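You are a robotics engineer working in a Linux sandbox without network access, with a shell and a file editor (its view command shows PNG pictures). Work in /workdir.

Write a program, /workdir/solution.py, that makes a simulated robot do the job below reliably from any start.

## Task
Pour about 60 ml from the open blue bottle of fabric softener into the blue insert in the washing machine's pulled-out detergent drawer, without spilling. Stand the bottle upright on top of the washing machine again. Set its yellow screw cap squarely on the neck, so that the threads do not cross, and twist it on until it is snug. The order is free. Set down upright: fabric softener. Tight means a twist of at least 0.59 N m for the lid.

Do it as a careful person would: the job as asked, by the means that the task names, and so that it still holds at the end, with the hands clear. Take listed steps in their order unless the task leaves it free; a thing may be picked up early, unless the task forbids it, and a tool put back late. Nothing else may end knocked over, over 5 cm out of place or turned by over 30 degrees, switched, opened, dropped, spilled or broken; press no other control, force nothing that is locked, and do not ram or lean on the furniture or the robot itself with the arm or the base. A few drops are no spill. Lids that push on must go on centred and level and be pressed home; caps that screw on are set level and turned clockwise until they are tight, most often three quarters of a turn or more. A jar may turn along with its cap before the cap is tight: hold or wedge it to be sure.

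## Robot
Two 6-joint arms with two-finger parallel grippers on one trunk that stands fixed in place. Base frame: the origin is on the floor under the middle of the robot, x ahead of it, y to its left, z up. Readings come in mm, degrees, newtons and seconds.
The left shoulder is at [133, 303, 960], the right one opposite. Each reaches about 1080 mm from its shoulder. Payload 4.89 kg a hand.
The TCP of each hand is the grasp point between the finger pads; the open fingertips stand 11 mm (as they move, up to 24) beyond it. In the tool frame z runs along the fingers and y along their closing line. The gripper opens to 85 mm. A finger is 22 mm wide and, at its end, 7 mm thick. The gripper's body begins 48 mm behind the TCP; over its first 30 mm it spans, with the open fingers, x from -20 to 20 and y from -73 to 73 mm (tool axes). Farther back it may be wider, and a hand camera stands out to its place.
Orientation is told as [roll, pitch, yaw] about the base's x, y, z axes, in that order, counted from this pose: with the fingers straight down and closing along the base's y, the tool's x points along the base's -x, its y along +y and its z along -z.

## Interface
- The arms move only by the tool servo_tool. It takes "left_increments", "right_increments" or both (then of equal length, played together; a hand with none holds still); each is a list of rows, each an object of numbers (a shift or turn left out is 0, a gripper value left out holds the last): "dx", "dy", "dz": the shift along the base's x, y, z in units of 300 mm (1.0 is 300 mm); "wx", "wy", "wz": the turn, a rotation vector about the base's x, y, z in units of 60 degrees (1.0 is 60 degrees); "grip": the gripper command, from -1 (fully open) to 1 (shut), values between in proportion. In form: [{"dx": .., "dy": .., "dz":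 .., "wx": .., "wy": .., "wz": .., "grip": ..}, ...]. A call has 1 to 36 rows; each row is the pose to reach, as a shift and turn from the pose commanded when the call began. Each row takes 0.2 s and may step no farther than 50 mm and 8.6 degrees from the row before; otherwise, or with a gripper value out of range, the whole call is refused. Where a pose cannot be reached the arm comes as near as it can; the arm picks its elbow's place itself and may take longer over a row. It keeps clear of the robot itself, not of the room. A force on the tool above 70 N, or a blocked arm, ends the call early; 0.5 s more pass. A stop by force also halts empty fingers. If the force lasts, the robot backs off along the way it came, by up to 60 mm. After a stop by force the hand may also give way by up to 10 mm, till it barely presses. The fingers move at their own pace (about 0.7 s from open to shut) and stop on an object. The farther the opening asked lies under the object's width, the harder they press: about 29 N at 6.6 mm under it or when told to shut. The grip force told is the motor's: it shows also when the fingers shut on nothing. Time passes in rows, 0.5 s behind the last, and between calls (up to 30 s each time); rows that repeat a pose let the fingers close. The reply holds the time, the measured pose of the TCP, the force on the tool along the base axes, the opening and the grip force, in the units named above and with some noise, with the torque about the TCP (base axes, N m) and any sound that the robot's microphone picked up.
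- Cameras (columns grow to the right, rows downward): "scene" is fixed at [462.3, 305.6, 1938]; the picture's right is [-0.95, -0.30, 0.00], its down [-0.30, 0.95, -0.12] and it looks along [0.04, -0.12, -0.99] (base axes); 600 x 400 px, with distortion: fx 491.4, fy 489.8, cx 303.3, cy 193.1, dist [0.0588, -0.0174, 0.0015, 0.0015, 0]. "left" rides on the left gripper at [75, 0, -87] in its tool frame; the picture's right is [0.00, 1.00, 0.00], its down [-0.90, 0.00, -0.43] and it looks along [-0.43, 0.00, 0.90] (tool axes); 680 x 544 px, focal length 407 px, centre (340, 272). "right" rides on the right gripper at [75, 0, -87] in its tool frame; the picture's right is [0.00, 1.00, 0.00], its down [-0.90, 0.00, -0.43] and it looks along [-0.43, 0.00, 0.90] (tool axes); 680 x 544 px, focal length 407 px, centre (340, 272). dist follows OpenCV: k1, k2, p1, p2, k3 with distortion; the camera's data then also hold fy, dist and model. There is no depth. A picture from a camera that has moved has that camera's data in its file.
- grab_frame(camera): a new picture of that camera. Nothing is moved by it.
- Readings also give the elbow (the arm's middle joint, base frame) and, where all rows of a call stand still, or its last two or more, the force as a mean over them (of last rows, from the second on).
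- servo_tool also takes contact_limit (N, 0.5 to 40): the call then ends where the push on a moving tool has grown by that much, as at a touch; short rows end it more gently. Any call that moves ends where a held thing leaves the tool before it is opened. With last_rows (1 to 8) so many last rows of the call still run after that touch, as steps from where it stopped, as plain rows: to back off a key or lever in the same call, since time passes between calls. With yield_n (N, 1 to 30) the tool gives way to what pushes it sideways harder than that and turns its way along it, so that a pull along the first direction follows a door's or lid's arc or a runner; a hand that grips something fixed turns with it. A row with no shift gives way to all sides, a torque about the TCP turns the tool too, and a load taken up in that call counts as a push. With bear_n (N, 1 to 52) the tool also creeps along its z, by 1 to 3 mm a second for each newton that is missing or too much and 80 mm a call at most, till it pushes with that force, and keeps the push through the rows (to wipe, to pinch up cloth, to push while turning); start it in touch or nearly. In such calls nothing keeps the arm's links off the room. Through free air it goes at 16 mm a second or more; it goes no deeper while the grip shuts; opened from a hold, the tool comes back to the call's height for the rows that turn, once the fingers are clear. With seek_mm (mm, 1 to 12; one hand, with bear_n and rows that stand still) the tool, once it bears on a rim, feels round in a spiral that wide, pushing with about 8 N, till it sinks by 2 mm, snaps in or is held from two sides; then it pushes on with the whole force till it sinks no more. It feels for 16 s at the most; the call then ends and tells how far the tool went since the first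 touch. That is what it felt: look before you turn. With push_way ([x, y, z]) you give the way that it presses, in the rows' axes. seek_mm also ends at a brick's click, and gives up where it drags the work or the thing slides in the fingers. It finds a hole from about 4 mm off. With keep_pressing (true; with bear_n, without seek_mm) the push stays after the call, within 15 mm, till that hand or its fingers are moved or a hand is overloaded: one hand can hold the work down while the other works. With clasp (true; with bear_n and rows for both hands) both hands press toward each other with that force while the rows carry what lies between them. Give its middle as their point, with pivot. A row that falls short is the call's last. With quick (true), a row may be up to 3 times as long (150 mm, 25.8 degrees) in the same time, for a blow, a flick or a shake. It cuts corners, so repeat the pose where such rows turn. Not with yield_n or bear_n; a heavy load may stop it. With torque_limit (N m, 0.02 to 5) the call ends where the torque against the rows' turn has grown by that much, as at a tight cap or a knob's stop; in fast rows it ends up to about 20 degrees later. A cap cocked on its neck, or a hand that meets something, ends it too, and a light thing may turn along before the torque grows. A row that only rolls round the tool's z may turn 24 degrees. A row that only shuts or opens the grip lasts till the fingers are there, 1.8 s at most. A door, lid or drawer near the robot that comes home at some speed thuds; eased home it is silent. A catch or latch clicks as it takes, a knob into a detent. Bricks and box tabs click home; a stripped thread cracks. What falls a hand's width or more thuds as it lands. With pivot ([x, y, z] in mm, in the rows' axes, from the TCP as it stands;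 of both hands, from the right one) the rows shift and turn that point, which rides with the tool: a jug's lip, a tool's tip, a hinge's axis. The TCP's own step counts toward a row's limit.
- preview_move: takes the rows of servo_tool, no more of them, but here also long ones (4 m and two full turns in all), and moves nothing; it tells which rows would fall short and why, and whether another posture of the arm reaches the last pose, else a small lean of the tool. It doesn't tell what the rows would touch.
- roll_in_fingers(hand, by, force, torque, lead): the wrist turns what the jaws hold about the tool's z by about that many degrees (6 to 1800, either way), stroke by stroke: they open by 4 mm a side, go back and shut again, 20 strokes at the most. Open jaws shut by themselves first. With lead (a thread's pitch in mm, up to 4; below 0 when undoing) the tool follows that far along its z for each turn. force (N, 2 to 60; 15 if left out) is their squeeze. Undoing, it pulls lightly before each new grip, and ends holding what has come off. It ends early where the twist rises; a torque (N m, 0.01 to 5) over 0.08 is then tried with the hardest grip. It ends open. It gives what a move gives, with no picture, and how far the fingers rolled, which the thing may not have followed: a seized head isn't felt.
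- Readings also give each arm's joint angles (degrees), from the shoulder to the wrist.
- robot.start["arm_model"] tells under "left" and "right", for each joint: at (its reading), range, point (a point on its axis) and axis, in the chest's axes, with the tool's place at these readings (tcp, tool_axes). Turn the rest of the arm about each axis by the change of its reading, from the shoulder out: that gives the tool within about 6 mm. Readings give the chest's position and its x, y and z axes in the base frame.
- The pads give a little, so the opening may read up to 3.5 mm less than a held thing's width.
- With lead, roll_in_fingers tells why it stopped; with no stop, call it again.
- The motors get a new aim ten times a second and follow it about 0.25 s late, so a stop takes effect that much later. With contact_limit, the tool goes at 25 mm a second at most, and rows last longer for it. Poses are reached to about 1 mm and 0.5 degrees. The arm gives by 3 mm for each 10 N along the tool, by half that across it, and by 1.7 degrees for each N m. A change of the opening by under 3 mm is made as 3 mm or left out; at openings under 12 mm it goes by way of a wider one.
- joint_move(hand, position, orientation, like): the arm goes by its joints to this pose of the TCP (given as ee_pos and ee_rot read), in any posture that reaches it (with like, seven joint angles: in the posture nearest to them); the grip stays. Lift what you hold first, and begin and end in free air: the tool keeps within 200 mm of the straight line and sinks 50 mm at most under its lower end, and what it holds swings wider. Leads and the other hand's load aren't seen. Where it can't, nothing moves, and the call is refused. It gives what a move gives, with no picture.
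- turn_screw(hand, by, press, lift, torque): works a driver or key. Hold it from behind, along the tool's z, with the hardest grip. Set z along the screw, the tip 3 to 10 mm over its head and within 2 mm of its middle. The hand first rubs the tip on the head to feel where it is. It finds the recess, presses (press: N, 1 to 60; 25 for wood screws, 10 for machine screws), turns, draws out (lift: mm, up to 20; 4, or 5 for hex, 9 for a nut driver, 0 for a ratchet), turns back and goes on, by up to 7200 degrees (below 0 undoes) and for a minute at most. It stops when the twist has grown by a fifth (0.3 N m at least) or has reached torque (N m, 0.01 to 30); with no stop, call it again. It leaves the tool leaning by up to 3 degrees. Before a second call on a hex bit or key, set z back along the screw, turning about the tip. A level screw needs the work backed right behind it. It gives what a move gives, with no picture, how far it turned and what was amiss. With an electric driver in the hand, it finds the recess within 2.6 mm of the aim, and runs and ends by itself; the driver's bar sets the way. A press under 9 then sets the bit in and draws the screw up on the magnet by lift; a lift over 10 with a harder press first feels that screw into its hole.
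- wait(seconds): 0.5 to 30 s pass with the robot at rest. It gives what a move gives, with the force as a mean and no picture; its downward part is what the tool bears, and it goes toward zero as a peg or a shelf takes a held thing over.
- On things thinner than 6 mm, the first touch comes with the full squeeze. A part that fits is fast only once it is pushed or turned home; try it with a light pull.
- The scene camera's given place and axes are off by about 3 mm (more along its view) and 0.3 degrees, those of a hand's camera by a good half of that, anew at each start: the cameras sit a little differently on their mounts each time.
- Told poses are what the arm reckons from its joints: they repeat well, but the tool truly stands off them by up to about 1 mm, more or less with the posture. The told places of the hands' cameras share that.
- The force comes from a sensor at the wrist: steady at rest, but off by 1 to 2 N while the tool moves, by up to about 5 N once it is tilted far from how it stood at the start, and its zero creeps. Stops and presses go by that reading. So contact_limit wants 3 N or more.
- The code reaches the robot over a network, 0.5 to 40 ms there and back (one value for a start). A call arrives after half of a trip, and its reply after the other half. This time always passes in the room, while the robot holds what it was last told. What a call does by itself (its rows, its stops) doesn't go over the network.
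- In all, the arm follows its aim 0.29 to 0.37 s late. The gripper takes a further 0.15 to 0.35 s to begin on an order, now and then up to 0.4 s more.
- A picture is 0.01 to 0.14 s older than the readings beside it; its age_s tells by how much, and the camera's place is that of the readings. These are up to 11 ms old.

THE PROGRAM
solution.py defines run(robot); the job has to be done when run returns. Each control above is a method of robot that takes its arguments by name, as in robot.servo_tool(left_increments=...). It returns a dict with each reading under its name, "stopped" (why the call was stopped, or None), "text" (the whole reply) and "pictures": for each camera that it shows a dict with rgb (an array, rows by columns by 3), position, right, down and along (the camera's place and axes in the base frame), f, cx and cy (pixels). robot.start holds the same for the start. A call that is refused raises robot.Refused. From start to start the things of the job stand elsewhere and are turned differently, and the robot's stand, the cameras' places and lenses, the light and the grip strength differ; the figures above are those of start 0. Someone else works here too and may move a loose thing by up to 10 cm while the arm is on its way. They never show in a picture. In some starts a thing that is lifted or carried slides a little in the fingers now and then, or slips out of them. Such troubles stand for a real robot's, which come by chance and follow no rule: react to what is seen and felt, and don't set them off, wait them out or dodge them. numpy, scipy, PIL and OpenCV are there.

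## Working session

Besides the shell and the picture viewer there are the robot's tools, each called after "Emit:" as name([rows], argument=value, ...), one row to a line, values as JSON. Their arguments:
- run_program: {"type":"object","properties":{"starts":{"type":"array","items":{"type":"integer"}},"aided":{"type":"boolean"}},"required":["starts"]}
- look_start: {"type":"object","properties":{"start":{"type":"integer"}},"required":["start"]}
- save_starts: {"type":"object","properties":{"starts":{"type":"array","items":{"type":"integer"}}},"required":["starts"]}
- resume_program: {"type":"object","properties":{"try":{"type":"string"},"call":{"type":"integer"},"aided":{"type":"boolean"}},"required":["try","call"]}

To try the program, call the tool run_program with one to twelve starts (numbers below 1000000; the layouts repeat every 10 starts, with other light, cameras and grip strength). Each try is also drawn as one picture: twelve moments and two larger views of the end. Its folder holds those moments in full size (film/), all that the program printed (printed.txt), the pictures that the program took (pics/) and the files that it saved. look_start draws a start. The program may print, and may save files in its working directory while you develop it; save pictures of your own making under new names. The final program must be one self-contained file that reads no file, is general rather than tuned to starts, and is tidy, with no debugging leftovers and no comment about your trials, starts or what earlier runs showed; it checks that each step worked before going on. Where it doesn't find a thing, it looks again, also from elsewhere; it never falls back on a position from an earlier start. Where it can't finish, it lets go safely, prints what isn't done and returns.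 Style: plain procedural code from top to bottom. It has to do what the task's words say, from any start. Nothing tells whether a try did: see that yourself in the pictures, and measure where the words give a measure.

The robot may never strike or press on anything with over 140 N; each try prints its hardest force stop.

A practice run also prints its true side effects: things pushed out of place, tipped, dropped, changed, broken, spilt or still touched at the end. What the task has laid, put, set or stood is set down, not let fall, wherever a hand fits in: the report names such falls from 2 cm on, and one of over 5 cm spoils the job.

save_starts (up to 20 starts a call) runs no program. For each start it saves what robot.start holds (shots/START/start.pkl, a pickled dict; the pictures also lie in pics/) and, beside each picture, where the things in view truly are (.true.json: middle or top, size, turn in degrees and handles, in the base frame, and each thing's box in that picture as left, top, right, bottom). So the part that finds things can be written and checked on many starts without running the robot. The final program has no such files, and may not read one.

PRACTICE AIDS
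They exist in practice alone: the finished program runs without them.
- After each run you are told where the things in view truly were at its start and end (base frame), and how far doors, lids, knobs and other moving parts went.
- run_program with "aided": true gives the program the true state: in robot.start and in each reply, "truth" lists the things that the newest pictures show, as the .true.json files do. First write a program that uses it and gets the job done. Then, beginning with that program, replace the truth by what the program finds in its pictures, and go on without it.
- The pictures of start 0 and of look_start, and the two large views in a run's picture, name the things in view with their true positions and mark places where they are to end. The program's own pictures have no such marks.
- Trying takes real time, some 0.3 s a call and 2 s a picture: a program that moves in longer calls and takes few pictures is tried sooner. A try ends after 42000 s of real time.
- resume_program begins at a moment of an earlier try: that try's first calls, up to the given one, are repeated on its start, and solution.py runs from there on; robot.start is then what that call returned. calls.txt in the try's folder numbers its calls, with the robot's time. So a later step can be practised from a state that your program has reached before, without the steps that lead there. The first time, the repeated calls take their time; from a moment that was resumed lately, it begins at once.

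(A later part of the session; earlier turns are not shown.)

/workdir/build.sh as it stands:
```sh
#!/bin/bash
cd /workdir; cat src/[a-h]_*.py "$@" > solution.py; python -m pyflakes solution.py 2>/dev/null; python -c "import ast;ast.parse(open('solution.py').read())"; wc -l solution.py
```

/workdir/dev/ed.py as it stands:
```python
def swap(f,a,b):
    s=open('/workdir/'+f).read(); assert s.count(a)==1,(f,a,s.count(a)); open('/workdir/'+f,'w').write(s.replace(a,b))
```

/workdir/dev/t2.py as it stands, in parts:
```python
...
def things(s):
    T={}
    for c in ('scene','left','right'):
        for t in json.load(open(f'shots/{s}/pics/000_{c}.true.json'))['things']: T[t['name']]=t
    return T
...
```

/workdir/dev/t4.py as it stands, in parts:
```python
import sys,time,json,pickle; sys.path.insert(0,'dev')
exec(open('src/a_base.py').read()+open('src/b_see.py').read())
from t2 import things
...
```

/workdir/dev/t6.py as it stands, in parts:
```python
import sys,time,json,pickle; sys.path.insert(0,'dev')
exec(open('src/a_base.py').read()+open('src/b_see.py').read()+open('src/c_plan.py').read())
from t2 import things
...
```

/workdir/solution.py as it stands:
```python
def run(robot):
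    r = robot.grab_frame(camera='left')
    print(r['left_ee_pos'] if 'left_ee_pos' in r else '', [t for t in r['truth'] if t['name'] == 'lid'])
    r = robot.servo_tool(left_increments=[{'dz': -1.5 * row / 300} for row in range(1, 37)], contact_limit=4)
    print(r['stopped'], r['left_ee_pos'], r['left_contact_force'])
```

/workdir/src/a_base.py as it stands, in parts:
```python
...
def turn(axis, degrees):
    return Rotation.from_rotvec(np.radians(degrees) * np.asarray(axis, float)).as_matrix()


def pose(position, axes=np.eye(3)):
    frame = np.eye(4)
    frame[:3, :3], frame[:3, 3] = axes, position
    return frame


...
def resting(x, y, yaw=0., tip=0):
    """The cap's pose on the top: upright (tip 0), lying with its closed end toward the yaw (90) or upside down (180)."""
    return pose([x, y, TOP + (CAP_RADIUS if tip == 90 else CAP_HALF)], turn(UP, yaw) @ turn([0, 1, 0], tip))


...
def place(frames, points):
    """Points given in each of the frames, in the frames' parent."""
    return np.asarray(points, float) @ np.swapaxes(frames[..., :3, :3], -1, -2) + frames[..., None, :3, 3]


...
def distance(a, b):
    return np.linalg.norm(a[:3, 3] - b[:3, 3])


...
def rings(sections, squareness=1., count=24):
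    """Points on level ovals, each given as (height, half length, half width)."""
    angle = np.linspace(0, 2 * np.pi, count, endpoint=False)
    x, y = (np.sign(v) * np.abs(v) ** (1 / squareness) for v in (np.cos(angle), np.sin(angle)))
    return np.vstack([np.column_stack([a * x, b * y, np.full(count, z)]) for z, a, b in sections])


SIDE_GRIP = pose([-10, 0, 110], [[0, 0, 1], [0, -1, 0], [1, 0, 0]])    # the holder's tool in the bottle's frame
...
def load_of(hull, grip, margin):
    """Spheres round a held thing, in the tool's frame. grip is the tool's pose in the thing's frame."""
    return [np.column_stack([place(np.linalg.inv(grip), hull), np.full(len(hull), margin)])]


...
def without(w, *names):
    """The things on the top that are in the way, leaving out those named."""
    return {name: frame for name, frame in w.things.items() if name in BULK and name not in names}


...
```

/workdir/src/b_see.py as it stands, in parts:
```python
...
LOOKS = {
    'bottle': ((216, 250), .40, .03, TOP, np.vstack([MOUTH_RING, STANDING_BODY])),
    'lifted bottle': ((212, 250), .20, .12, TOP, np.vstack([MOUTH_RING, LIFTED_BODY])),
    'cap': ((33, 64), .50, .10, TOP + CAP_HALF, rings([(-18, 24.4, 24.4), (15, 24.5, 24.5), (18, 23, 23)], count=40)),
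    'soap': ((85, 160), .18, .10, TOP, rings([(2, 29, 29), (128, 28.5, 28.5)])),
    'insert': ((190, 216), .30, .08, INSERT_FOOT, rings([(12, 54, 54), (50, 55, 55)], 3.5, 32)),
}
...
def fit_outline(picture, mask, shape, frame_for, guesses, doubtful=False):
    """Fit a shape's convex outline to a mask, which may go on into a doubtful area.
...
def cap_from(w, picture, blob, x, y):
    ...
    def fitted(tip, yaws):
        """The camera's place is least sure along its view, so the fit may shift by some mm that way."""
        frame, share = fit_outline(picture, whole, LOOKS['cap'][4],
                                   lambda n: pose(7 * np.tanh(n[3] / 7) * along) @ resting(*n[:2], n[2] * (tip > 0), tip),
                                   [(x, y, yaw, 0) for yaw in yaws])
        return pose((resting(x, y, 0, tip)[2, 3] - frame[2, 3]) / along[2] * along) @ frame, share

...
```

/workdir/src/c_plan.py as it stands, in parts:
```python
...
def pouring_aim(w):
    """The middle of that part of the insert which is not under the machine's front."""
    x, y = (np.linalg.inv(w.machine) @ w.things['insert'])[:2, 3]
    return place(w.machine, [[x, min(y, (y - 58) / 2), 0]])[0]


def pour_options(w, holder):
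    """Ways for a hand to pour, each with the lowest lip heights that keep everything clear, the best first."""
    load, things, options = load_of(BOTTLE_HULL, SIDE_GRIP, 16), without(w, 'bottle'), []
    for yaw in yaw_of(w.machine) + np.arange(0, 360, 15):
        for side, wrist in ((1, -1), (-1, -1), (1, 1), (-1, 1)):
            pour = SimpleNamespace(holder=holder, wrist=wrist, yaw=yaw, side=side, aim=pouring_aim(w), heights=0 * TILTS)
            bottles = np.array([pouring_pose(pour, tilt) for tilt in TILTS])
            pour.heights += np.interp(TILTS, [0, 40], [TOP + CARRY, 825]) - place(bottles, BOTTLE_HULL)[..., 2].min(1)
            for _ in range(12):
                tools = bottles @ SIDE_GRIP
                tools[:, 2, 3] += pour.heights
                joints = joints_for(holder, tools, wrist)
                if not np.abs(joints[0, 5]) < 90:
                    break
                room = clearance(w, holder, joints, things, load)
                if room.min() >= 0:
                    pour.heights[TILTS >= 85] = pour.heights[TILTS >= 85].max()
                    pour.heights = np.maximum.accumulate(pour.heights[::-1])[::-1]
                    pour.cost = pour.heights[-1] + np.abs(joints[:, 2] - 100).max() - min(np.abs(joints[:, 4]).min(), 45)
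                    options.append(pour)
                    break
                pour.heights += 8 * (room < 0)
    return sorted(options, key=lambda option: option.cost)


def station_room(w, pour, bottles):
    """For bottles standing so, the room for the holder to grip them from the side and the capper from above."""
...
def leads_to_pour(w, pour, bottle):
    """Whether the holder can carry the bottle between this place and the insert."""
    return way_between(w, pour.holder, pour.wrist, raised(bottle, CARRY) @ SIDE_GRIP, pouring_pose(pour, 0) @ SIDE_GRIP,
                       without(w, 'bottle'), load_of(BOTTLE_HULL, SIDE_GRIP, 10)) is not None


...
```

```bash
cd /workdir; cat src/e_steps.py src/f_pour.py
```

```text
# ---------------------------------------------------------------- finding the things

def find_machine(w):
    """Find the insert and from it the machine, looking again with the hands elsewhere while that fails."""
    pictures = w.robot.start['pictures']
    for x, y, yaw in ((330, 200, 0), (300, 330, 30), (430, 170, -25), (None, None, None)):
        inserts = [sighting for picture in pictures.values() for sighting in sightings(w, picture, 'insert')]
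        for _, insert in sorted(inserts, key=lambda sighting: -sighting[0]):
            score, machine = machine_from(pictures['scene'], insert)
            if score > .62:
                w.machine, w.things['insert'] = machine, insert
                return list(pictures.values())
        if x is None:
            raise Trouble('cannot find the drawer with the insert')
        for hand in sorted(HANDS, key=lambda hand: tool_of(w, hand)[1, 3] * mirror(hand)[1], reverse=True):
            side = -mirror(hand)[1]
            go_straight(w, hand, from_above([x, side * y, 1280], side * yaw), step=40., contact_limit=15)
        pictures = dict(zip(('scene', *HANDS), look(w, 'scene', *HANDS)))


def hover(w, hands, spot, things):
    """Bring the first of the hands that can get there to APPROACH short of a grip at the spot from above."""
    for hand, lean in [(hand, lean) for hand in hands for lean in LEANS]:
        for avoid in (body_of(w, other(hand)), busy_arm(w, hand)):
            for grip in grips_from_above(w, hand, spot, things, avoid, (lean,)):
                travel(w, hand, backed(grip, APPROACH), without(w))
                return hand, grip
    return None, None


def find(w, name, hands):
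    """Look for a thing on the top, with a hand's camera from one place after another while it does not show."""
    pictures = look(w, 'scene', *hands)
    for x, y in ((150, 150), (400, 150), (400, 330), (150, 330), (280, 0), (None, None)):
        seen = best_sighting(w, pictures, name, .55)
        if seen is not None:
            w.things[name] = seen
            return True
        if x is None:
            return False
        hand, _ = hover(w, hands, place(w.machine, [[x, y, TOP + RIM + 20]])[0], without(w))
        pictures = look(w, 'scene', hand) if hand else []


def survey(w):
    """Find the machine and what stands on it. The soap is only an obstacle, so a rough place will do for it."""
    pictures = find_machine(w) if w.machine is None else look(w, 'scene', *HANDS)
    for name in ('bottle', 'cap', 'soap'):
        seen = best_sighting(w, pictures, name, .55)
        if seen is None and name not in w.things and not find(w, name, HANDS):
            seen = best_sighting(w, pictures, name)
        if seen is not None:
            w.things[name] = seen
        if name not in w.things and name != 'soap':
            raise Trouble(f'cannot find the {name} on the machine')


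def has_stayed(w, hand, name, limit):
    """Look at a thing from close by, note where it is, and tell whether that is still where it was."""
    seen = best_sighting(w, look(w, hand), name, .55)
    if seen is None:
        return False
    stayed, w.things[name] = distance(seen, w.things[name]) < limit, seen
    return stayed


def close_in(w, hands, name):
    """Bring a hand over the cap or the bottle's neck and see exactly where it is. Returns the hand and a grip."""
    for _ in range(5):
        before = w.things[name]
        hand, grip = hover(w, hands, before[:3, 3] + NECK * UP * (name == 'bottle'), without(w, name))
        if hand is None:
            raise Trouble(f'cannot reach the {name}')
        if has_stayed(w, hand, name, 25):
            return hand, pose(w.things[name][:3, 3] - before[:3, 3]) @ grip
        if w.things[name] is before and not find(w, name, [hand]):
            break
    raise Trouble(f'cannot find the {name} on the machine')


# ---------------------------------------------------------------- handling from above

def grip_from_above(w, hand, name, grip):
    """Go down to a thing and grip it. Returns False, with the hand drawn back, if it is not as it was any more."""
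    go_straight(w, hand, backed(grip, 55))
    before = w.things[name]
    width = 42.5 if name == 'bottle' else 2 * CAP_HALF if abs(grip[:3, 1] @ before[:3, 2]) > .7 else 49.5
    if has_stayed(w, hand, name, 8) and w.things[name][:3, 2] @ before[:3, 2] > .97:
        go_straight(w, hand, pose(w.things[name][:3, 3] - before[:3, 3]) @ grip, contact_limit=12)
        if abs(set_grip(w, hand, SHUT) - width) < 3.5:
            w.things[name] = pose(w.things[name][:3, 3], before[:3, :3])
            w.grip, w.lifted[hand] = np.linalg.inv(w.things[name]) @ tool_of(w, hand), name
            return True
        set_grip(w, hand, OPEN)
    go_straight(w, hand, backed(grip, APPROACH))
    return False


def move_over_top(w, name, moves):
    """Try the first clear one of the moves (hand, grip, target) from above. Returns False if none is clear.

    The thing is barely lifted. Only the cap may be taken higher, to get past something.
    """
    things = without(w, name)
    for hand, grip, target in islice(moves, 200):
        inside = np.linalg.inv(w.things[name]) @ grip
        load, end, avoid = load_of(HULLS[name], inside, 3), target @ inside, busy_arm(w, hand)
        if room_at(w, hand, 1, [raised(end, HOP), backed(end, APPROACH)], things, load, avoid)[1].min() < 0:
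            continue
        way = way_between(w, hand, 1, raised(grip, HOP), raised(end, HOP), things, load, avoid, 25.)
        if way is not None and (name == 'cap' or np.ptp(tools_for(hand, way)[:, 2, 3]) < 5):
            break
    else:
        return False
    travel(w, hand, backed(grip, APPROACH), without(w))
    make_way(w, other(hand), swept(hand, way, load), 20)
    if grip_from_above(w, hand, name, grip):
        follow(w, hand, np.concatenate([route(tool_of(w, hand), raised(grip, HOP), step=10.), tools_for(hand, way)]))
        touch_down(w, hand, (target @ w.grip)[2, 3])
        w.things[name] = target
        withdraw(w, hand)
    return True


# ---------------------------------------------------------------- the bottle

def either_way(bottle):
    """The two poses that the oval bottle shows alike."""
    return np.array([bottle, bottle @ standing(0, 0, 180, 0)])


def take_bottle(w):
    """Grip the standing bottle from the side, after moving it by its neck if the holder cannot get at it as it is."""
    pour = w.pour
    holder, capper = pour.holder, other(pour.holder)
    for _ in range(7):
        hand, grip = close_in(w, (capper, holder), 'bottle')
        bottles = either_way(w.things['bottle'])
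        bottles = [b for b, room in zip(bottles, station_room(w, pour, bottles)) if room > -12 and leads_to_pour(w, pour, b)]
        if not bottles:
            here = w.things['bottle']
            targets = (target for station in stations(w, pour, here[:3, 3])
                       for target in sorted(either_way(station), key=lambda b: -b[:3, 0] @ here[:3, 0]))
            if not move_over_top(w, 'bottle', ((hand, grip, target) for target in targets)):
                raise Trouble('found no better place for the bottle')
            continue
        ready = backed(bottles[0] @ SIDE_GRIP, APPROACH)
        travel(w, holder, ready, without(w), pour.wrist)
        if distance(tool_of(w, capper), backed(grip, APPROACH)) > 40:
            close_in(w, [capper], 'bottle')
        if distance(tool_of(w, holder), ready) > 10:
            continue
        for back in (75, 0):
            has_stayed(w, capper, 'bottle', 8) or find(w, 'bottle', [capper])
            bottle = max(either_way(w.things['bottle']), key=lambda b: b[:3, 0] @ bottles[0][:3, 0])
            if distance(bottle, bottles[0]) > 10 or np.linalg.norm(difference(bottle, bottles[0])[1]) > 10:
                break
            go_straight(w, holder, backed(bottle @ SIDE_GRIP, back), step=15.)
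        else:
            if grip_bottle(w):
                return
        withdraw(w, holder)
    raise Trouble('cannot get a grip on the bottle')


def grip_bottle(w):
    """Shut the holder's fingers on the standing bottle and tell whether they have it across its flat sides."""
    holder = w.pour.holder
    w.tare, w.lever = moment_on(w), lever_of(SIDE_GRIP)
    w.gap = set_grip(w, holder, SHUT)
    tool = tool_of(w, holder)
    w.things['bottle'] = standing(*place(tool, [[0, 0, -SIDE_GRIP[0, 3]]])[0, :2], yaw_of(tool[:, 2:]))
    w.hold = np.linalg.inv(w.things['bottle']) @ tool
    return 55 < w.gap < 69


def held_bottle(w):
    return tool_of(w, w.pour.holder) @ np.linalg.inv(w.hold)


def carry_bottle(w, goal):
    """Carry the upright bottle in short, slow steps. Returns False as soon as it slips or brushes against anything.

    The bottle is tapered, so a slip changes the fingers' gap. It is then taken to have sunk as far as it could.
    """
    holder = w.pour.holder
    gap, w.lifted[holder] = w.reply[holder + '_finger_gap'], 'bottle'
    go_straight(w, holder, raised(tool_of(w, holder), max(TOP + CARRY - held_bottle(w)[2, 3], 0)), step=10.)
    way = cleared_way(w, holder, goal @ w.hold, without(w, 'bottle'), w.pour.wrist, load_of(BOTTLE_HULL, w.hold, 10))
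    for tool in tools_for(holder, way):
        stopped = servo(w, holder, increments(tool_of(w, holder), [tool]), contact_limit=6)
        w.things['bottle'] = held_bottle(w)
        if not is_holding(w, holder):
            raise Trouble('the bottle has slipped out')
        if stopped or not -4 < w.reply[holder + '_finger_gap'] - gap < 2.5:
            x, y, z = (np.linalg.inv(w.machine) @ held_bottle(w))[:3, 3]
            w.hold = raised(w.hold, z - (TOP if min(x, y) > 0 else INSERT_FOOT))
            return False
    return True


def stand_bottle(w):
    """Bring the bottle in the holder's grip upright, set it down toward the middle of the top and let it settle."""
    holder = w.pour.holder
    if tilt_of(w) > 10:
        tilt_to(w, 0)
    station = next(stations(w, w.pour, place(w.machine, [[290, 240, TOP]])[0]), None)
    if station is None:
        raise Trouble('found no free place for the bottle')
    if not any(carry_bottle(w, raised(station, CARRY)) for _ in range(4)):
        raise Trouble('the bottle keeps slipping')
    touch_down(w, holder, (station @ w.hold)[2, 3])
    w.things['bottle'] = station
    set_grip(w, holder, OPEN)


def steady_bottle(w):
    """Grip the bottle again where it was set down."""
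    go_straight(w, w.pour.holder, w.things['bottle'] @ SIDE_GRIP, step=10.)
    if not grip_bottle(w):
        raise Trouble('the bottle is not where it was set down')


# ---------------------------------------------------------------- pouring

ML = 0.0098             # the weight of a millilitre
SENSOR = 138.           # from the wrist's force sensor to the TCP
BALANCE = 80.           # the tilted bottle's centre of mass lies about this far from its foot
SHORTFALL = 5.5         # ml that may be missing from the dose
STREAM = 16.            # ml/s, a stream that can be stopped in time
TAIL = 5.               # ml that still drip while the bottle is tilted back
DELAY = 0.35            # s by which the arm follows its orders


def moment_on(w):
    """The moment in N mm that bends the level holder's wrist down."""
    holder = w.pour.holder
    along = tool_of(w, holder)[:3, 2]
    moment = 1000 * np.array(w.reply[holder + '_torque']) + np.cross(SENSOR * along, w.reply[holder + '_contact_force'])
    return moment @ np.cross(UP, along)


def lever_of(hold):
    return SENSOR + place(np.linalg.inv(hold), [[0, 0, BALANCE]])[0, 2]


def load_on(w):
    """What the holder bears, in ml. It is told by the moment at the wrist, which drifts less than the force."""
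    return (moment_on(w) - w.tare) / w.lever / ML


def weigh(w, count):
    """The holder's mean load over a number of small moves, each of which leaves the sensor with another error."""
    loads = []
    for _ in range(count):
        tool = tool_of(w, w.pour.holder)
        follow(w, w.pour.holder, [raised(tool, 5), tool, tool, tool])
        loads.append(load_on(w))
    return np.mean(loads)


def tilt_of(w):
    return tip_of(held_bottle(w))


def tilts_toward(w, tilt, pace):
    now = tilt_of(w)
    return now + (tilt - now) * eased(abs(tilt - now) / pace)


def tilt_through(w, tilts):
    """Take the bottle through these tilts, one a row, with its lip kept over the aim."""
    follow(w, w.pour.holder, [pouring_pose(w.pour, tilt) @ w.hold for tilt in tilts])


def tilt_to(w, tilt):
    tilt_through(w, tilts_toward(w, tilt, 4))


def go_watch(w):
    """Take the capper to where its camera sees the insert, or at least out of the way of the pour."""
    capper = other(w.pour.holder)
    for watch in watch_poses(w, w.pour)[0][:12]:
        way = way_to(w, capper, watch, without(w), 1, body_of(w, w.pour.holder))
        if way is not None:
            return go_along(w, capper, way)
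    make_way(w, capper, pour_sweep(w.pour))


def aim_at_insert(w):
    """Aim for where the insert shows now."""
    bottle = place(held_bottle(w), LOOKS['lifted bottle'][4])
    for camera in (other(w.pour.holder), 'scene'):
        seen = seen_near(*look(w, camera), 'insert', w.things['insert'], lambda n: standing(*n, 0), .45, bottle)
        if seen is not None:
            w.things['insert'] = seen
            if np.linalg.norm(pouring_aim(w) - w.pour.aim) > 20:
                raise Trouble('the insert is not where it was')
            w.pour.aim = pouring_aim(w)
            return
    raise Trouble('cannot see the insert')


def has_slid(w):
    """Whether the fingers' gap has changed since the bottle's place in them was last known."""
    return abs(w.reply[w.pour.holder + '_finger_gap'] - w.gap) > .9


def check_hold(w, play=2.):
    """See how the bottle sits in the fingers now. Its lever is taken anew if it has slid by more than the play."""
    def slid(numbers):
        return pose(SIDE_GRIP[:3, 3] + [numbers[0], 0, numbers[1]], turn([0, 1, 0], numbers[2])) @ pose(-SIDE_GRIP[:3, 3])

    tool, insert = tool_of(w, w.pour.holder), place(w.things['insert'], LOOKS['insert'][4])
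    for camera in (other(w.pour.holder), 'scene'):
        bottle = seen_near(*look(w, camera), 'lifted bottle', held_bottle(w), slid, .6, insert)
        if bottle is not None:
            w.hold, w.gap = np.linalg.inv(bottle) @ tool, w.reply[w.pour.holder + '_finger_gap']
            if camera != 'scene' and abs(lever_of(w.hold) - w.lever) > play:    # the far camera is too coarse for this
                w.lever = lever_of(w.hold)
        if not has_slid(w):
            return
    raise Trouble('the bottle has slid in the fingers and does not show')


def line_up(w, tilt):
    """Bring the lip of the tilted bottle over the insert as both show now."""
    aim_at_insert(w)
    check_hold(w)
    tilt_to(w, tilt)


def follow_stream(w, full):
    """Keep still and count what leaves, until the stream breaks off or the dose is nearly out. Returns its rate.

    The torque tells the whole amount, but coarsely. The force at rest tells closely how fast it grows.
    """
    before, readings = w.poured, []
    for count in range(12):
        servo(w, w.pour.holder, [{}])
        readings.append((w.reply['time_s'], w.reply[w.pour.holder + '_mean force'][2] / ML, full - load_on(w)))
        times, forces, lost = np.array(readings).T
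        w.poured = np.mean(lost - forces) + forces[-1]
        rate = np.diff(forces)[-1] / np.diff(times)[-1] if count else max(w.poured - before, STREAM)
        if has_slid(w) or DOSE - TAIL - w.poured < 1.3 * rate or count > 1 and rate < 4:
            break
    return max(rate, 0.)


def pour_once(w, tilt, full):
    """Tilt the bottle so far, let it run, the last of it by time, and cut the stream. Returns the stream's rate.

    A small amount would be gone before it could be felt, so all of it is poured by time.
    """
    rise, rate = tilts_toward(w, tilt, 2.5), STREAM
    if DOSE - w.poured > 36:
        tilt_through(w, rise)
        rise, rate = [], follow_stream(w, full)
    seconds = np.clip((DOSE - TAIL - w.poured) / rate - DELAY, 0, 1.5) if rate > 4 and not has_slid(w) else 0.
    w.poured += rate * (seconds + DELAY) + TAIL
    tilt_through(w, [*rise, *[tilt] * round(seconds / .2), tilt - 2, tilt - 4, tilt - 6])
    return rate


def pour_into_insert(w):
    """Pour what is missing from the dose, weigh how much that was, and top up while it is too little."""
    if not carry_bottle(w, pouring_pose(w.pour, 0)):
        raise Trouble('the bottle has slipped in the fingers')
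    go_watch(w)
    tilt = min(91.1 - (weigh(w, 3) - 430) / 40, 95)             # a fuller bottle runs over sooner
    safe = tilt - 22
    tilt_to(w, safe)
    line_up(w, safe)
    check_hold(w, play=0)
    full = weigh(w, 18) + w.poured
    for _ in range(12):
        line_up(w, safe)
        before = w.poured
        rate = pour_once(w, tilt, full)
        tilt_to(w, safe)
        check_hold(w)
        w.poured = full - weigh(w, 14)
        if w.poured > DOSE - SHORTFALL:
            return
        rate *= (w.poured - before) / (DOSE - before)
        tilt += np.clip(1.9 - rate / 10, 0, 1.3)                # the weaker the stream was, the farther next time
    raise Trouble('too little comes out of the bottle')
```

```bash
cd /workdir; cat src/g_cap.py src/h_run.py; cat dev/trace.py dev/many.sh dev/log.sh dev/ed.py
```

```text
# ---------------------------------------------------------------- the cap

def cap_in_hand(w, picture):
    """See where the cap sits in the capper's fingers and return its pose."""
    capper = other(w.pour.holder)
    tool = tool_of(w, capper)
    cap = seen_near(picture, 'cap', tool @ np.linalg.inv(w.grip), pose)
    if cap is None or not is_holding(w, capper):
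        raise Trouble('the cap is not in the hand')
    w.grip = np.linalg.inv(cap) @ tool
    return cap


def ready_cap(w, hands):
    """Right and shift the cap until the capper can take it from straight above. Returns that grip."""
    for _ in range(9):
        hand, grip = close_in(w, hands, 'cap')
        if hand != w.pour.holder and grip[2, 2] < -.99 and tip_of(w.things['cap']) < 45:
            return grip
        if move_over_top(w, 'cap', cap_moves(w, hands)):
            continue
        if is_holding(w, w.pour.holder):
            break
        hand, grip = close_in(w, hands, 'bottle')
        if not move_over_top(w, 'bottle', [(hand, grip, target) for target in out_of_the_way(w, hands)]):
            break
    raise Trouble('cannot stand the cap upright within reach')


def take_cap(w):
    capper = other(w.pour.holder)
    for _ in range(4):
        grip = ready_cap(w, [capper])
        if grip_from_above(w, capper, 'cap', grip):
            go_straight(w, capper, backed(grip, APPROACH))
            return cap_in_hand(w, *look(w, capper))
    raise Trouble('cannot get a grip on the cap')


def bring_cap(w):
    """Carry the held cap to just above and beside the neck, so that the hand's camera sees both. Returns the pose."""
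    capper, holder, things = other(w.pour.holder), body_of(w, w.pour.holder), without(w, 'cap')
    load, rim = load_of(CAP_HULL, w.grip, 10), w.things['bottle'][:3, 3] + RIM * UP
    for grip in grips_from_above(w, capper, rim, without(w, 'bottle', 'cap'), holder):
        beside = grip @ pose([-35, 0, SHORT - w.grip[2, 3] - CAP_HALF - 35])
        way = way_to(w, capper, beside, things, 1, holder, load, 30.)
        if way is not None:
            go_along(w, capper, way)
            return beside
    raise Trouble('found no way to bring the cap over the neck')


def seat_cap(w, beside, seek):
    """Lower the held cap over the neck, level and centred, and tell whether it has sunk down to the thread."""
    capper = other(w.pour.holder)
    picture, = look(w, capper)
    cap, bottle = cap_in_hand(w, picture), best_sighting(w, [picture], 'bottle')
    mouths = [mouth_in(picture, guess) for guess in (w.things['bottle'], bottle) if guess is not None]
    mouth = next((mouth for mouth in mouths if mouth is not None), None)
    if mouth is None and bottle is None:
        raise Trouble('cannot see the bottle under the cap')
    rim = bottle[:3, 3] + RIM * UP if mouth is None else mouth + (RIM - MOUTH) * UP
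    over = pose(rim + (CAP_HALF + 6) * UP - cap[:3, 3]) @ pose(tool_of(w, capper)[:3, 3], beside[:3, :3])
    follow(w, capper, route(tool_of(w, capper), raised(over, 15), over, step=10.))
    go_straight(w, capper, over)
    for options in ({}, {'seek_mm': seek}):
        servo(w, capper, [{}] * 18, bear_n=8, **options)
        if cap_in_hand(w, *look(w, capper))[2, 3] < rim[2] - CAP_SEAT + 12:
            w.capped = True
            del w.lifted[capper]
            return True
    return False


def tighten_cap(w):
    """Screw the seated cap down. Tell whether it ran freely at first, as on a true thread, and bears a twist now."""
    capper, rolled = other(w.pour.holder), 0.
    slip = SHORT - w.grip[2, 3]
    if abs(slip) > 6:
        set_grip(w, capper, OPEN)
        go_straight(w, capper, raised(tool_of(w, capper), slip), step=10.)
        w.grip = raised(w.grip, slip)
    for _ in range(2):
        w.reply = w.robot.roll_in_fingers(hand=capper, by=540, force=25, torque=TWIST, lead=3)
        rolled += w.reply['fingers rolled']
        if w.reply['stopped']:
            break
    if abs(set_grip(w, capper, SHUT) - 49) > 4:
        w.capped = False
        raise Trouble('the cap has come off the neck')
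    if rolled < 150:
        return False
    slack = w.reply[capper + '_torque'][2]
    for _ in range(20):
        servo(w, capper, [{'wz': -.5 / 60}] * 3)
        if w.reply[capper + '_torque'][2] - slack > TWIST - .1:
            return True
    return False


def close_bottle(w):
    """Fit the cap on the bottle that the holder steadies. If it does not take, lift it off and fit it again."""
    capper = other(w.pour.holder)
    take_cap(w)
    beside = bring_cap(w)
    for seek in (4, 6, 8, 10):
        if seat_cap(w, beside, seek):
            if tighten_cap(w):
                return
            w.reply = w.robot.roll_in_fingers(hand=capper, by=-720, force=25, lead=-3)
            set_grip(w, capper, SHUT)
        tool = tool_of(w, capper)
        go_straight(w, capper, raised(tool, beside[2, 3] - tool[2, 3]), step=10., contact_limit=10)
        w.capped, w.lifted[capper] = False, 'cap'
        go_straight(w, capper, beside)
    raise Trouble('the cap does not take the thread')


# ---------------------------------------------------------------- the job

def put_back(w, hand):
    """Set down what a hand has lifted: the holder's bottle on a station, any other thing where it came from."""
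    name = w.lifted[hand]
    if abs(tool_of(w, hand)[2, 2]) < .5:
        return stand_bottle(w)
    home = w.things[name] @ w.grip
    travel(w, hand, raised(home, HOP), without(w, name), load=load_of(HULLS[name], w.grip, 3))
    touch_down(w, hand, home[2, 3])


def let_go(w):
    """Set down what is held and take the hands clear, the upper one first. What cannot be set down stays held."""
    for hand in sorted(HANDS, key=lambda hand: tool_of(w, hand)[2, 2]):
        try:
            if hand in w.lifted and is_holding(w, hand):
                put_back(w, hand)
            w.lifted.pop(hand, None)
            tcp = tool_of(w, hand)[:3, 3]
            if any(np.linalg.norm(place(w.things[name], hull) - tcp, axis=1).min() < 70
                   for name, hull in HULLS.items() if name in w.things):
                withdraw(w, hand)
            else:
                set_grip(w, hand, OPEN)
        except (Trouble, w.robot.Refused) as trouble:
            print(f'The {hand} hand could not let go: {trouble}.')


def stands_closed(w):
    """Whether the bottle stands where it was left, with the cap on its neck."""
    expected = raised(w.things['bottle'], RIM - CAP_SEAT)
    for camera in (other(w.pour.holder), 'scene'):
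        cap = seen_near(*look(w, camera), 'cap', expected, lambda n: standing(*n, 0))
        if cap is not None and distance(cap, expected) < 35:
            return True
    return False


def run(robot):
    w = SimpleNamespace(robot=robot, reply=robot.start, machine=None, things={}, lifted={}, poured=0., capped=False)
    tight = False
    for _ in range(8):
        try:
            survey(w)
            if w.poured <= DOSE - SHORTFALL:
                w.pour = choose_pour(w)
                take_bottle(w)
                pour_into_insert(w)
            else:
                ready_cap(w, (other(w.pour.holder), w.pour.holder))
                take_bottle(w)
            stand_bottle(w)
            steady_bottle(w)
            close_bottle(w)
            tight = True
        except (Trouble, robot.Refused) as trouble:
            print(f'A step failed: {trouble}.')
        let_go(w)
        if w.capped or w.lifted:
            break
    if w.poured <= DOSE - SHORTFALL:
        print(f'Not done: only about {max(w.poured, 0):.0f} of {DOSE:.0f} ml are in the insert.')
    if w.lifted:
        print(f'Not done: the {" and the ".join(w.lifted.values())} could not be set down.')
    if not tight:
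        print('Not done: the cap is not screwed on tight.')
    elif not stands_closed(w):
        print('Not done: the closed bottle does not show standing where it was left.')
    else:
        print(f'Done: about {w.poured:.0f} ml poured, and the bottle stands closed on the machine.')


# ======== development tracing (not part of the final program)
import functools, time as _time
np.set_printoptions(precision=1, suppress=True, linewidth=220)
_W = {}
def _fmt(v):
    if isinstance(v, np.ndarray) and v.shape == (4, 4): return '<%s yaw %.0f%s>' % (v[:3, 3], yaw_of(v), ' axis %s' % v[:3, 2] if v[2, 2] < .9 else '')
    if isinstance(v, tuple): return '(' + ', '.join(map(_fmt, v)) + ')'
    if isinstance(v, SimpleNamespace): return '%s yaw %.0f side %d wrist %d aim %s lip %.0f' % (v.holder, v.yaw, v.side, v.wrist, v.aim[:2], v.heights[-1])
    if isinstance(v, list): return '[%d]' % len(v)
    if isinstance(v, (float, np.floating)): return '%.3f' % v
    return str(v)
def _truth():
    return ' '.join('%s%s/%s/%s' % (t['name'][:3], t['centre'], t.get('yaw'), t.get('tilt')) for t in _W.get('truth', []) if t['name'] in ('lid', 'fabric softener'))
def _trace(name, extra=None):
    f = globals()[name]
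    @functools.wraps(f)
    def g(*a, **k):
        if a and isinstance(a[0], SimpleNamespace) and hasattr(a[0], 'reply'): _W['w'] = a[0]
        w = _W['w']
        try:
            r = f(*a, **k)
        except Exception as e:
            print('%6.1f %s FAILED %r' % (w.reply['time_s'], name, e)); raise
        print('%6.1f %s %s -> %s %s' % (w.reply['time_s'], name, [x for x in a if isinstance(x, str)] or '', _fmt(r), extra(w, a) if extra else ''))
        return r
    globals()[name] = g
_look = look
def look(w, *cameras):
    out = []
    for c in cameras:
        r = w.robot.grab_frame(camera=c); _W['truth'] = r.get('truth', []); out.append(r['pictures'][c])
    return out
_servo = servo
def servo(w, hand, rows, **o):
    r = _servo(w, hand, rows, **o)
    if r or 'bear_n' in o or 'sound' in w.reply['text'] or 'heard' in w.reply['text']:
        print('%6.1f   servo %s %s p %s F %s gap %s | %s' % (w.reply['time_s'], hand, o, w.reply[hand + '_ee_pos'], w.reply.get(hand + '_mean force', w.reply[hand + '_contact_force']), w.reply[hand + '_finger_gap'], ' / '.join(l[:110] for l in w.reply['text'].split('\n') if not l.startswith(('left_', 'right_', 'time', 'chest')) and 'joints allow' not in l)))
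    return r
_fit = fit_outline
def fit_outline(*a):
    r = _fit(*a); _W['share'] = r[1]; return r
_trace('survey', lambda w, a: {k: _fmt(v) for k, v in w.things.items()})
_trace('has_stayed', lambda w, a: _fmt(w.things[a[2]]) + ' share %.2f ' % _W.get('share', 0) + _truth())
_trace('check_hold', lambda w, a: 'share %.2f lever %.1f used %.1f lip error %s' % (_W['share'], lever_of(w.hold), w.lever, place(SIDE_GRIP @ np.linalg.inv(w.hold), [[0, 0, RIM]])[0] - [0, 0, RIM]) + _truth())
_trace('aim_at_insert', lambda w, a: _fmt(w.things['insert']) + ' share %.2f' % _W['share'])
_trace('cap_in_hand', lambda w, a: 'share %.2f ' % _W['share'] + _truth())
_trace('set_grip', lambda w, a: w.reply[a[1] + '_grasp_force'] if a[2] > 0 else '')
_trace('tighten_cap', lambda w, a: (w.reply['left_torque'], w.reply['right_torque'], w.reply[other(w.pour.holder) + '_ee_pos']))
_trace('follow_stream', lambda w, a: 'tilt %.2f poured %.1f' % (tilt_of(w), w.poured))
_trace('pour_once', lambda w, a: 'asked %.2f poured %.1f real %.0f' % (a[1], w.poured, _time.time() % 1e5))
_trace('weigh', lambda w, a: 'tilt %.1f tare %.0f gap %.1f' % (tilt_of(w), w.tare, w.reply[w.pour.holder + '_finger_gap']))
_trace('seat_cap', lambda w, a: 'mouth ' + _fmt(_W.get('mouth')))
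_mouth = mouth_in
def mouth_in(*a):
    r = _mouth(*a); _W['mouth'] = r if r is not None else _W.get('mouth'); return r
for _n in ('carry_bottle', 'pour_into_insert', 'choose_pour', 'find', 'move_over_top', 'take_bottle', 'stand_bottle', 'take_cap', 'put_back'): _trace(_n)
_lo = load_on
def load_on(w):
    r = _lo(w); h = w.pour.holder
    if hasattr(w, 'hold') and tilt_of(w) > 80: print('%6.1f   still tilt %.2f F %.1f W %.1f' % (w.reply['time_s'], tilt_of(w), w.reply.get(h + '_mean force', [0, 0, 0])[2] / ML, r))
    return r
_stand = stand_bottle
def stand_bottle(w):
    look(w, other(w.pour.holder)); _stand(w)
_weigh = weigh
_FZ = []; _WW = []
_lo2 = load_on
def load_on(w):
    _FZ.append(w.reply.get(w.pour.holder + '_mean force', [0, 0, 0])[2] / ML); _WW.append(_lo2(w)); return _WW[-1]
def weigh(w, count):
    r = _weigh(w, count)
    if count > 5: print('       DIAG force %.1f sd %.0f, torque sd %.1f' % (np.mean(_FZ[-count:]), np.std(_FZ[-count:]), np.std(_WW[-count:])), np.round(_WW[-count:]))
    return r
#!/bin/bash
# many.sh mode a b : runs the mock on two processors
cd /workdir; m=$(( ($2+$3)/2 )); export OMP_NUM_THREADS=1 OPENBLAS_NUM_THREADS=1
python dev/mock.py $1 $2 $m > /tmp/m1.txt 2>&1 & python dev/mock.py $1 $m $3 > /tmp/m2.txt 2>&1; wait
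cat /tmp/m1.txt /tmp/m2.txt | sed -e "s/A step failed: //g; s/array//; s/'//g; s/  */ /g; s/Done: about/OK/" | cut -c1-${4:-330}
#!/bin/bash
cut -c1-300 /workdir/runs/$1/printed.txt | sed -e 's/stopped in row.*asked.*//; s/.insert.*.bottle/bottle/' | grep -v "set_grip.*-> 8[45]" | cut -c1-${2:-200}
def swap(f,a,b):
    s=open('/workdir/'+f).read(); assert s.count(a)==1,(f,a,s.count(a)); open('/workdir/'+f,'w').write(s.replace(a,b))
```

```bash
cd /workdir; python - <<'E'
import sys; sys.path.insert(0,'dev')
from ed import swap
swap('src/b_see.py','rings([(12, 54, 54), (50, 55, 55)], 3.5, 32)','rings([(6, 52, 52), (50, 55, 55)], 4.5, 32)')
E
./build.sh; awk 'length>121{print FILENAME": "FNR": "length}' solution.py | head -40; time (dev/many.sh real 0 40 260 | grep -v "\[\(b, \)\?\(c0, \)\?OK")
```

```text
1478 solution.py
solution.py: 411: 122
solution.py: 706: 123
solution.py: 787: 123
solution.py: 1041: 125
solution.py: 1214: 122
2 t 369 cpu 15 looks 31 (right, 30, 1, -1, 868) station [293. 127.] 45 ml 62 worst (-12.0, right, servo, ([504., 216., 960.]), 263) [c-, cannot stand the cap upright within reach., c0, OK 62 ml] 
32 t 364 cpu 30 looks 32 (right, 60, 1, -1, 876) station [332. 117.] 60 ml 69 worst (-4.2, right, servo, ([615., 221., 960.]), 265) [c-, cannot stand the cap upright within reach., c0, OK 69 ml] 
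real	2m54.208s
user	5m3.295s
sys	0m29.682s
```

```bash
cd /workdir; time python dev/simdose.py 2>&1 | tail -20; sed -n '411p;706p;787p;1041p;1214p' solution.py; awk 'length>120{print FNR": "length}' solution.py
```

```text
88.6 mean 62.3 sd 5.9 [48. 52. 54. 58. 61. 66. 72. 77. 90.] [  0 161 184  55] live 7.1
89.1 mean 61.6 sd 5.4 [49. 50. 53. 58. 61. 65. 70. 77. 83.] [  0  91 240  69] live 8.6
89.6 mean 61.7 sd 5.1 [48. 51. 54. 58. 62. 65. 70. 75. 78.] [  0  24 250 112  14] live 10.6
90.1 mean 61.7 sd 5.3 [47. 52. 53. 58. 62. 65. 70. 74. 78.] [  0   3 169 174  53   1] live 13.0
90.6 mean 62.3 sd 5.7 [47. 51. 54. 58. 62. 66. 72. 76. 85.] [  0   0  58 248  93   1] live 15.5
92 mean 62.5 sd 5.3 [50. 52. 54. 59. 62. 66. 72. 75. 85.] [  0   0   0  37 254  99  10] live 22.6
                                   lambda n: pose(7 * np.tanh(n[3] / 7) * along) @ resting(*n[:2], n[2] * (tip > 0), tip),
    sights = np.vstack([place(bottle, LOOKS['lifted bottle'][4][::3]), place(w.things['insert'], LOOKS['insert'][4][::3])])
    return sorted((bottle for bottle in places if distance(bottle, w.things['bottle']) > 70), key=grips_left, reverse=True)
        bottles = [b for b, room in zip(bottles, station_room(w, pour, bottles)) if room > -12 and leads_to_pour(w, pour, b)]
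        return pose(SIDE_GRIP[:3, 3] + [numbers[0], 0, numbers[1]], turn([0, 1, 0], numbers[2])) @ pose(-SIDE_GRIP[:3, 3])
66: 121
411: 122
562: 121
591: 121
628: 121
641: 121
706: 123
787: 123
1041: 125
1214: 122
real	0m12.977s
user	0m12.857s
sys	0m0.069s
```

```bash
cd /workdir; sed -n '66p;562p;591p;628p;641p' solution.py; python - <<'E'
import sys; sys.path.insert(0,'dev')
from ed import swap
swap('src/a_base.py','''"""The cap's pose on the top: upright (tip 0), lying with its closed end toward the yaw (90) or upside down (180)."""''','''"""The cap's pose on the top: upright (tip 0), lying with its closed end to the yaw (90) or upside down (180)."""''')
swap('src/b_see.py','''        frame, share = fit_outline(picture, whole, LOOKS['cap'][4],
                                   lambda n: pose(7 * np.tanh(n[3] / 7) * along) @ resting(*n[:2], n[2] * (tip > 0), tip),
                                   [(x, y, yaw, 0) for yaw in yaws])
''','''        def frame_for(n):
            return pose(7 * np.tanh(n[3] / 7) * along) @ resting(*n[:2], n[2] * (tip > 0), tip)

        frame, share = fit_outline(picture, whole, LOOKS['cap'][4], frame_for, [(x, y, yaw, 0) for yaw in yaws])
''')
swap('src/c_plan.py','''    sights = np.vstack([place(bottle, LOOKS['lifted bottle'][4][::3]), place(w.things['insert'], LOOKS['insert'][4][::3])])
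''','''    sights = np.vstack([place(bottle, LOOKS['lifted bottle'][4][::3]),
                        place(w.things['insert'], LOOKS['insert'][4][::3])])
''')
swap('src/c_plan.py','''    return sorted((bottle for bottle in places if distance(bottle, w.things['bottle']) > 70), key=grips_left, reverse=True)
''','''    places = [bottle for bottle in places if distance(bottle, w.things['bottle']) > 70]
    return sorted(places, key=grips_left, reverse=True)
''')
swap('src/e_steps.py','''        bottles = [b for b, room in zip(bottles, station_room(w, pour, bottles)) if room > -12 and leads_to_pour(w, pour, b)]
''','''        bottles = [bottle for bottle in bottles[station_room(w, pour, bottles) > -12] if leads_to_pour(w, pour, bottle)]
''')
swap('src/f_pour.py','''        return pose(SIDE_GRIP[:3, 3] + [numbers[0], 0, numbers[1]], turn([0, 1, 0], numbers[2])) @ pose(-SIDE_GRIP[:3, 3])
''','''        pads = SIDE_GRIP[:3, 3]
        return pose(pads + [numbers[0], 0, numbers[1]], turn([0, 1, 0], numbers[2])) @ pose(-pads)
''')
E
./build.sh; awk 'length>120{print FNR": "$0}' solution.py
```

```text
    """The cap's pose on the top: upright (tip 0), lying with its closed end toward the yaw (90) or upside down (180)."""
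    """Rows of joints on the straight line from a to b, so close together that the tool can step from one to the next."""
    """Rows of joints that take a hand from where it is to a goal, a load without swinging it. None if there are none."""
            pour = SimpleNamespace(holder=holder, wrist=wrist, yaw=yaw, side=side, aim=pouring_aim(w), heights=0 * TILTS)
                    pour.cost = pour.heights[-1] + np.abs(joints[:, 2] - 100).max() - min(np.abs(joints[:, 4]).min(), 45)
1482 solution.py
563:     """Rows of joints on the straight line from a to b, so close together that the tool can step from one to the next."""
592:     """Rows of joints that take a hand from where it is to a goal, a load without swinging it. None if there are none."""
629:             pour = SimpleNamespace(holder=holder, wrist=wrist, yaw=yaw, side=side, aim=pouring_aim(w), heights=0 * TILTS)
642:                     pour.cost = pour.heights[-1] + np.abs(joints[:, 2] - 100).max() - min(np.abs(joints[:, 4]).min(), 45)
```

```bash
cd /workdir; python - <<'E'
import sys; sys.path.insert(0,'dev')
from ed import swap
swap('src/c_plan.py','''"""Rows of joints on the straight line from a to b, so close together that the tool can step from one to the next."""''','''"""Rows of joints on the straight line from a to b, so close that the tool can step from one to the next."""''')
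swap('src/c_plan.py','''"""Rows of joints that take a hand from where it is to a goal, a load without swinging it. None if there are none."""''','''"""Rows of joints that take a hand from where it is to a goal, a load without swinging it. Else None."""''')
swap('src/c_plan.py','''    load, things, options = load_of(BOTTLE_HULL, SIDE_GRIP, 16), without(w, 'bottle'), []
''','''    load, things, aim, options = load_of(BOTTLE_HULL, SIDE_GRIP, 16), without(w, 'bottle'), pouring_aim(w), []
''')
swap('src/c_plan.py','''side=side, aim=pouring_aim(w), heights''','''side=side, aim=aim, heights''')
swap('src/c_plan.py','''                    pour.cost = pour.heights[-1] + np.abs(joints[:, 2] - 100).max() - min(np.abs(joints[:, 4]).min(), 45)
''','''                    strain = np.abs(joints[:, 2] - 100).max() - min(np.abs(joints[:, 4]).min(), 45)
                    pour.cost = pour.heights[-1] + strain
''')
E
./build.sh; awk 'length>120{print FNR": "$0}' solution.py; cp -r src dev/src_v3; dev/many.sh real 0 10 200
```

```text
1483 solution.py
0 t 276 cpu 7 looks 23 (right, 60, 1, -1, 868) station [214. 231.] 60 ml 57 worst (-5.8, left, servo, ([ 357., 434., 1251.]), 1) [b, OK 57 ml] 
1 t 255 cpu 7 looks 21 (right, 45, 1, -1, 868) station [212. 199.] 45 ml 57 worst (-6.1, left, servo, ([ 429., 408., 1258.]), 1) [OK 57 ml] 
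2 t 369 cpu 15 looks 31 (right, 30, 1, -1, 868) station [293. 127.] 45 ml 62 worst (-12.0, right, servo, ([504., 216., 960.]), 263) [c-, cannot stand the cap upright within reach., c0, OK 62 ml] 
3 t 273 cpu 6 looks 23 (right, 30, 1, -1, 868) station [209. 195.] -150 ml 68 worst (-0.0, right, servo, ([597., 262., 960.]), 269) [b, OK 68 ml] 
4 t 281 cpu 6 looks 23 (right, 30, 1, -1, 868) station [251. 192.] -150 ml 54 worst (-2.7, left, servo, ([847., 228., 878.]), 207) [b, OK 55 ml] 
5 t 295 cpu 7 looks 26 (right, 45, 1, -1, 868) station [247. 201.] -135 ml 58 worst (-0.0, right, servo, ([587., 266., 960.]), 292) [b, OK 57 ml] 
6 t 278 cpu 6 looks 23 (right, 30, 1, -1, 868) station [216. 199.] 30 ml 57 worst (-10.6, right, servo, ([ 573., -127., 876.]), 146) [b, OK 57 ml] 
7 t 285 cpu 7 looks 23 (left, -45, 1, -1, 884) station [295. 196.] -180 ml 58 worst (-0.0, left, servo, ([637., -45., 960.]), 281) [b, OK 58 ml] 
8 t 271 cpu 6 looks 23 (right, 150, -1, 1, 884) station [ 94. 130.] -30 ml 61 worst (-2.6, right, servo, ([ 323., -115., 890.]), 87) [b, OK 61 ml] 
9 t 300 cpu 7 looks 26 (right, 45, 1, -1, 868) station [211. 232.] -135 ml 57 worst (-16.1, left, servo, ([ 441., 423., 1276.]), 1) [b, OK 57 ml] 
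```

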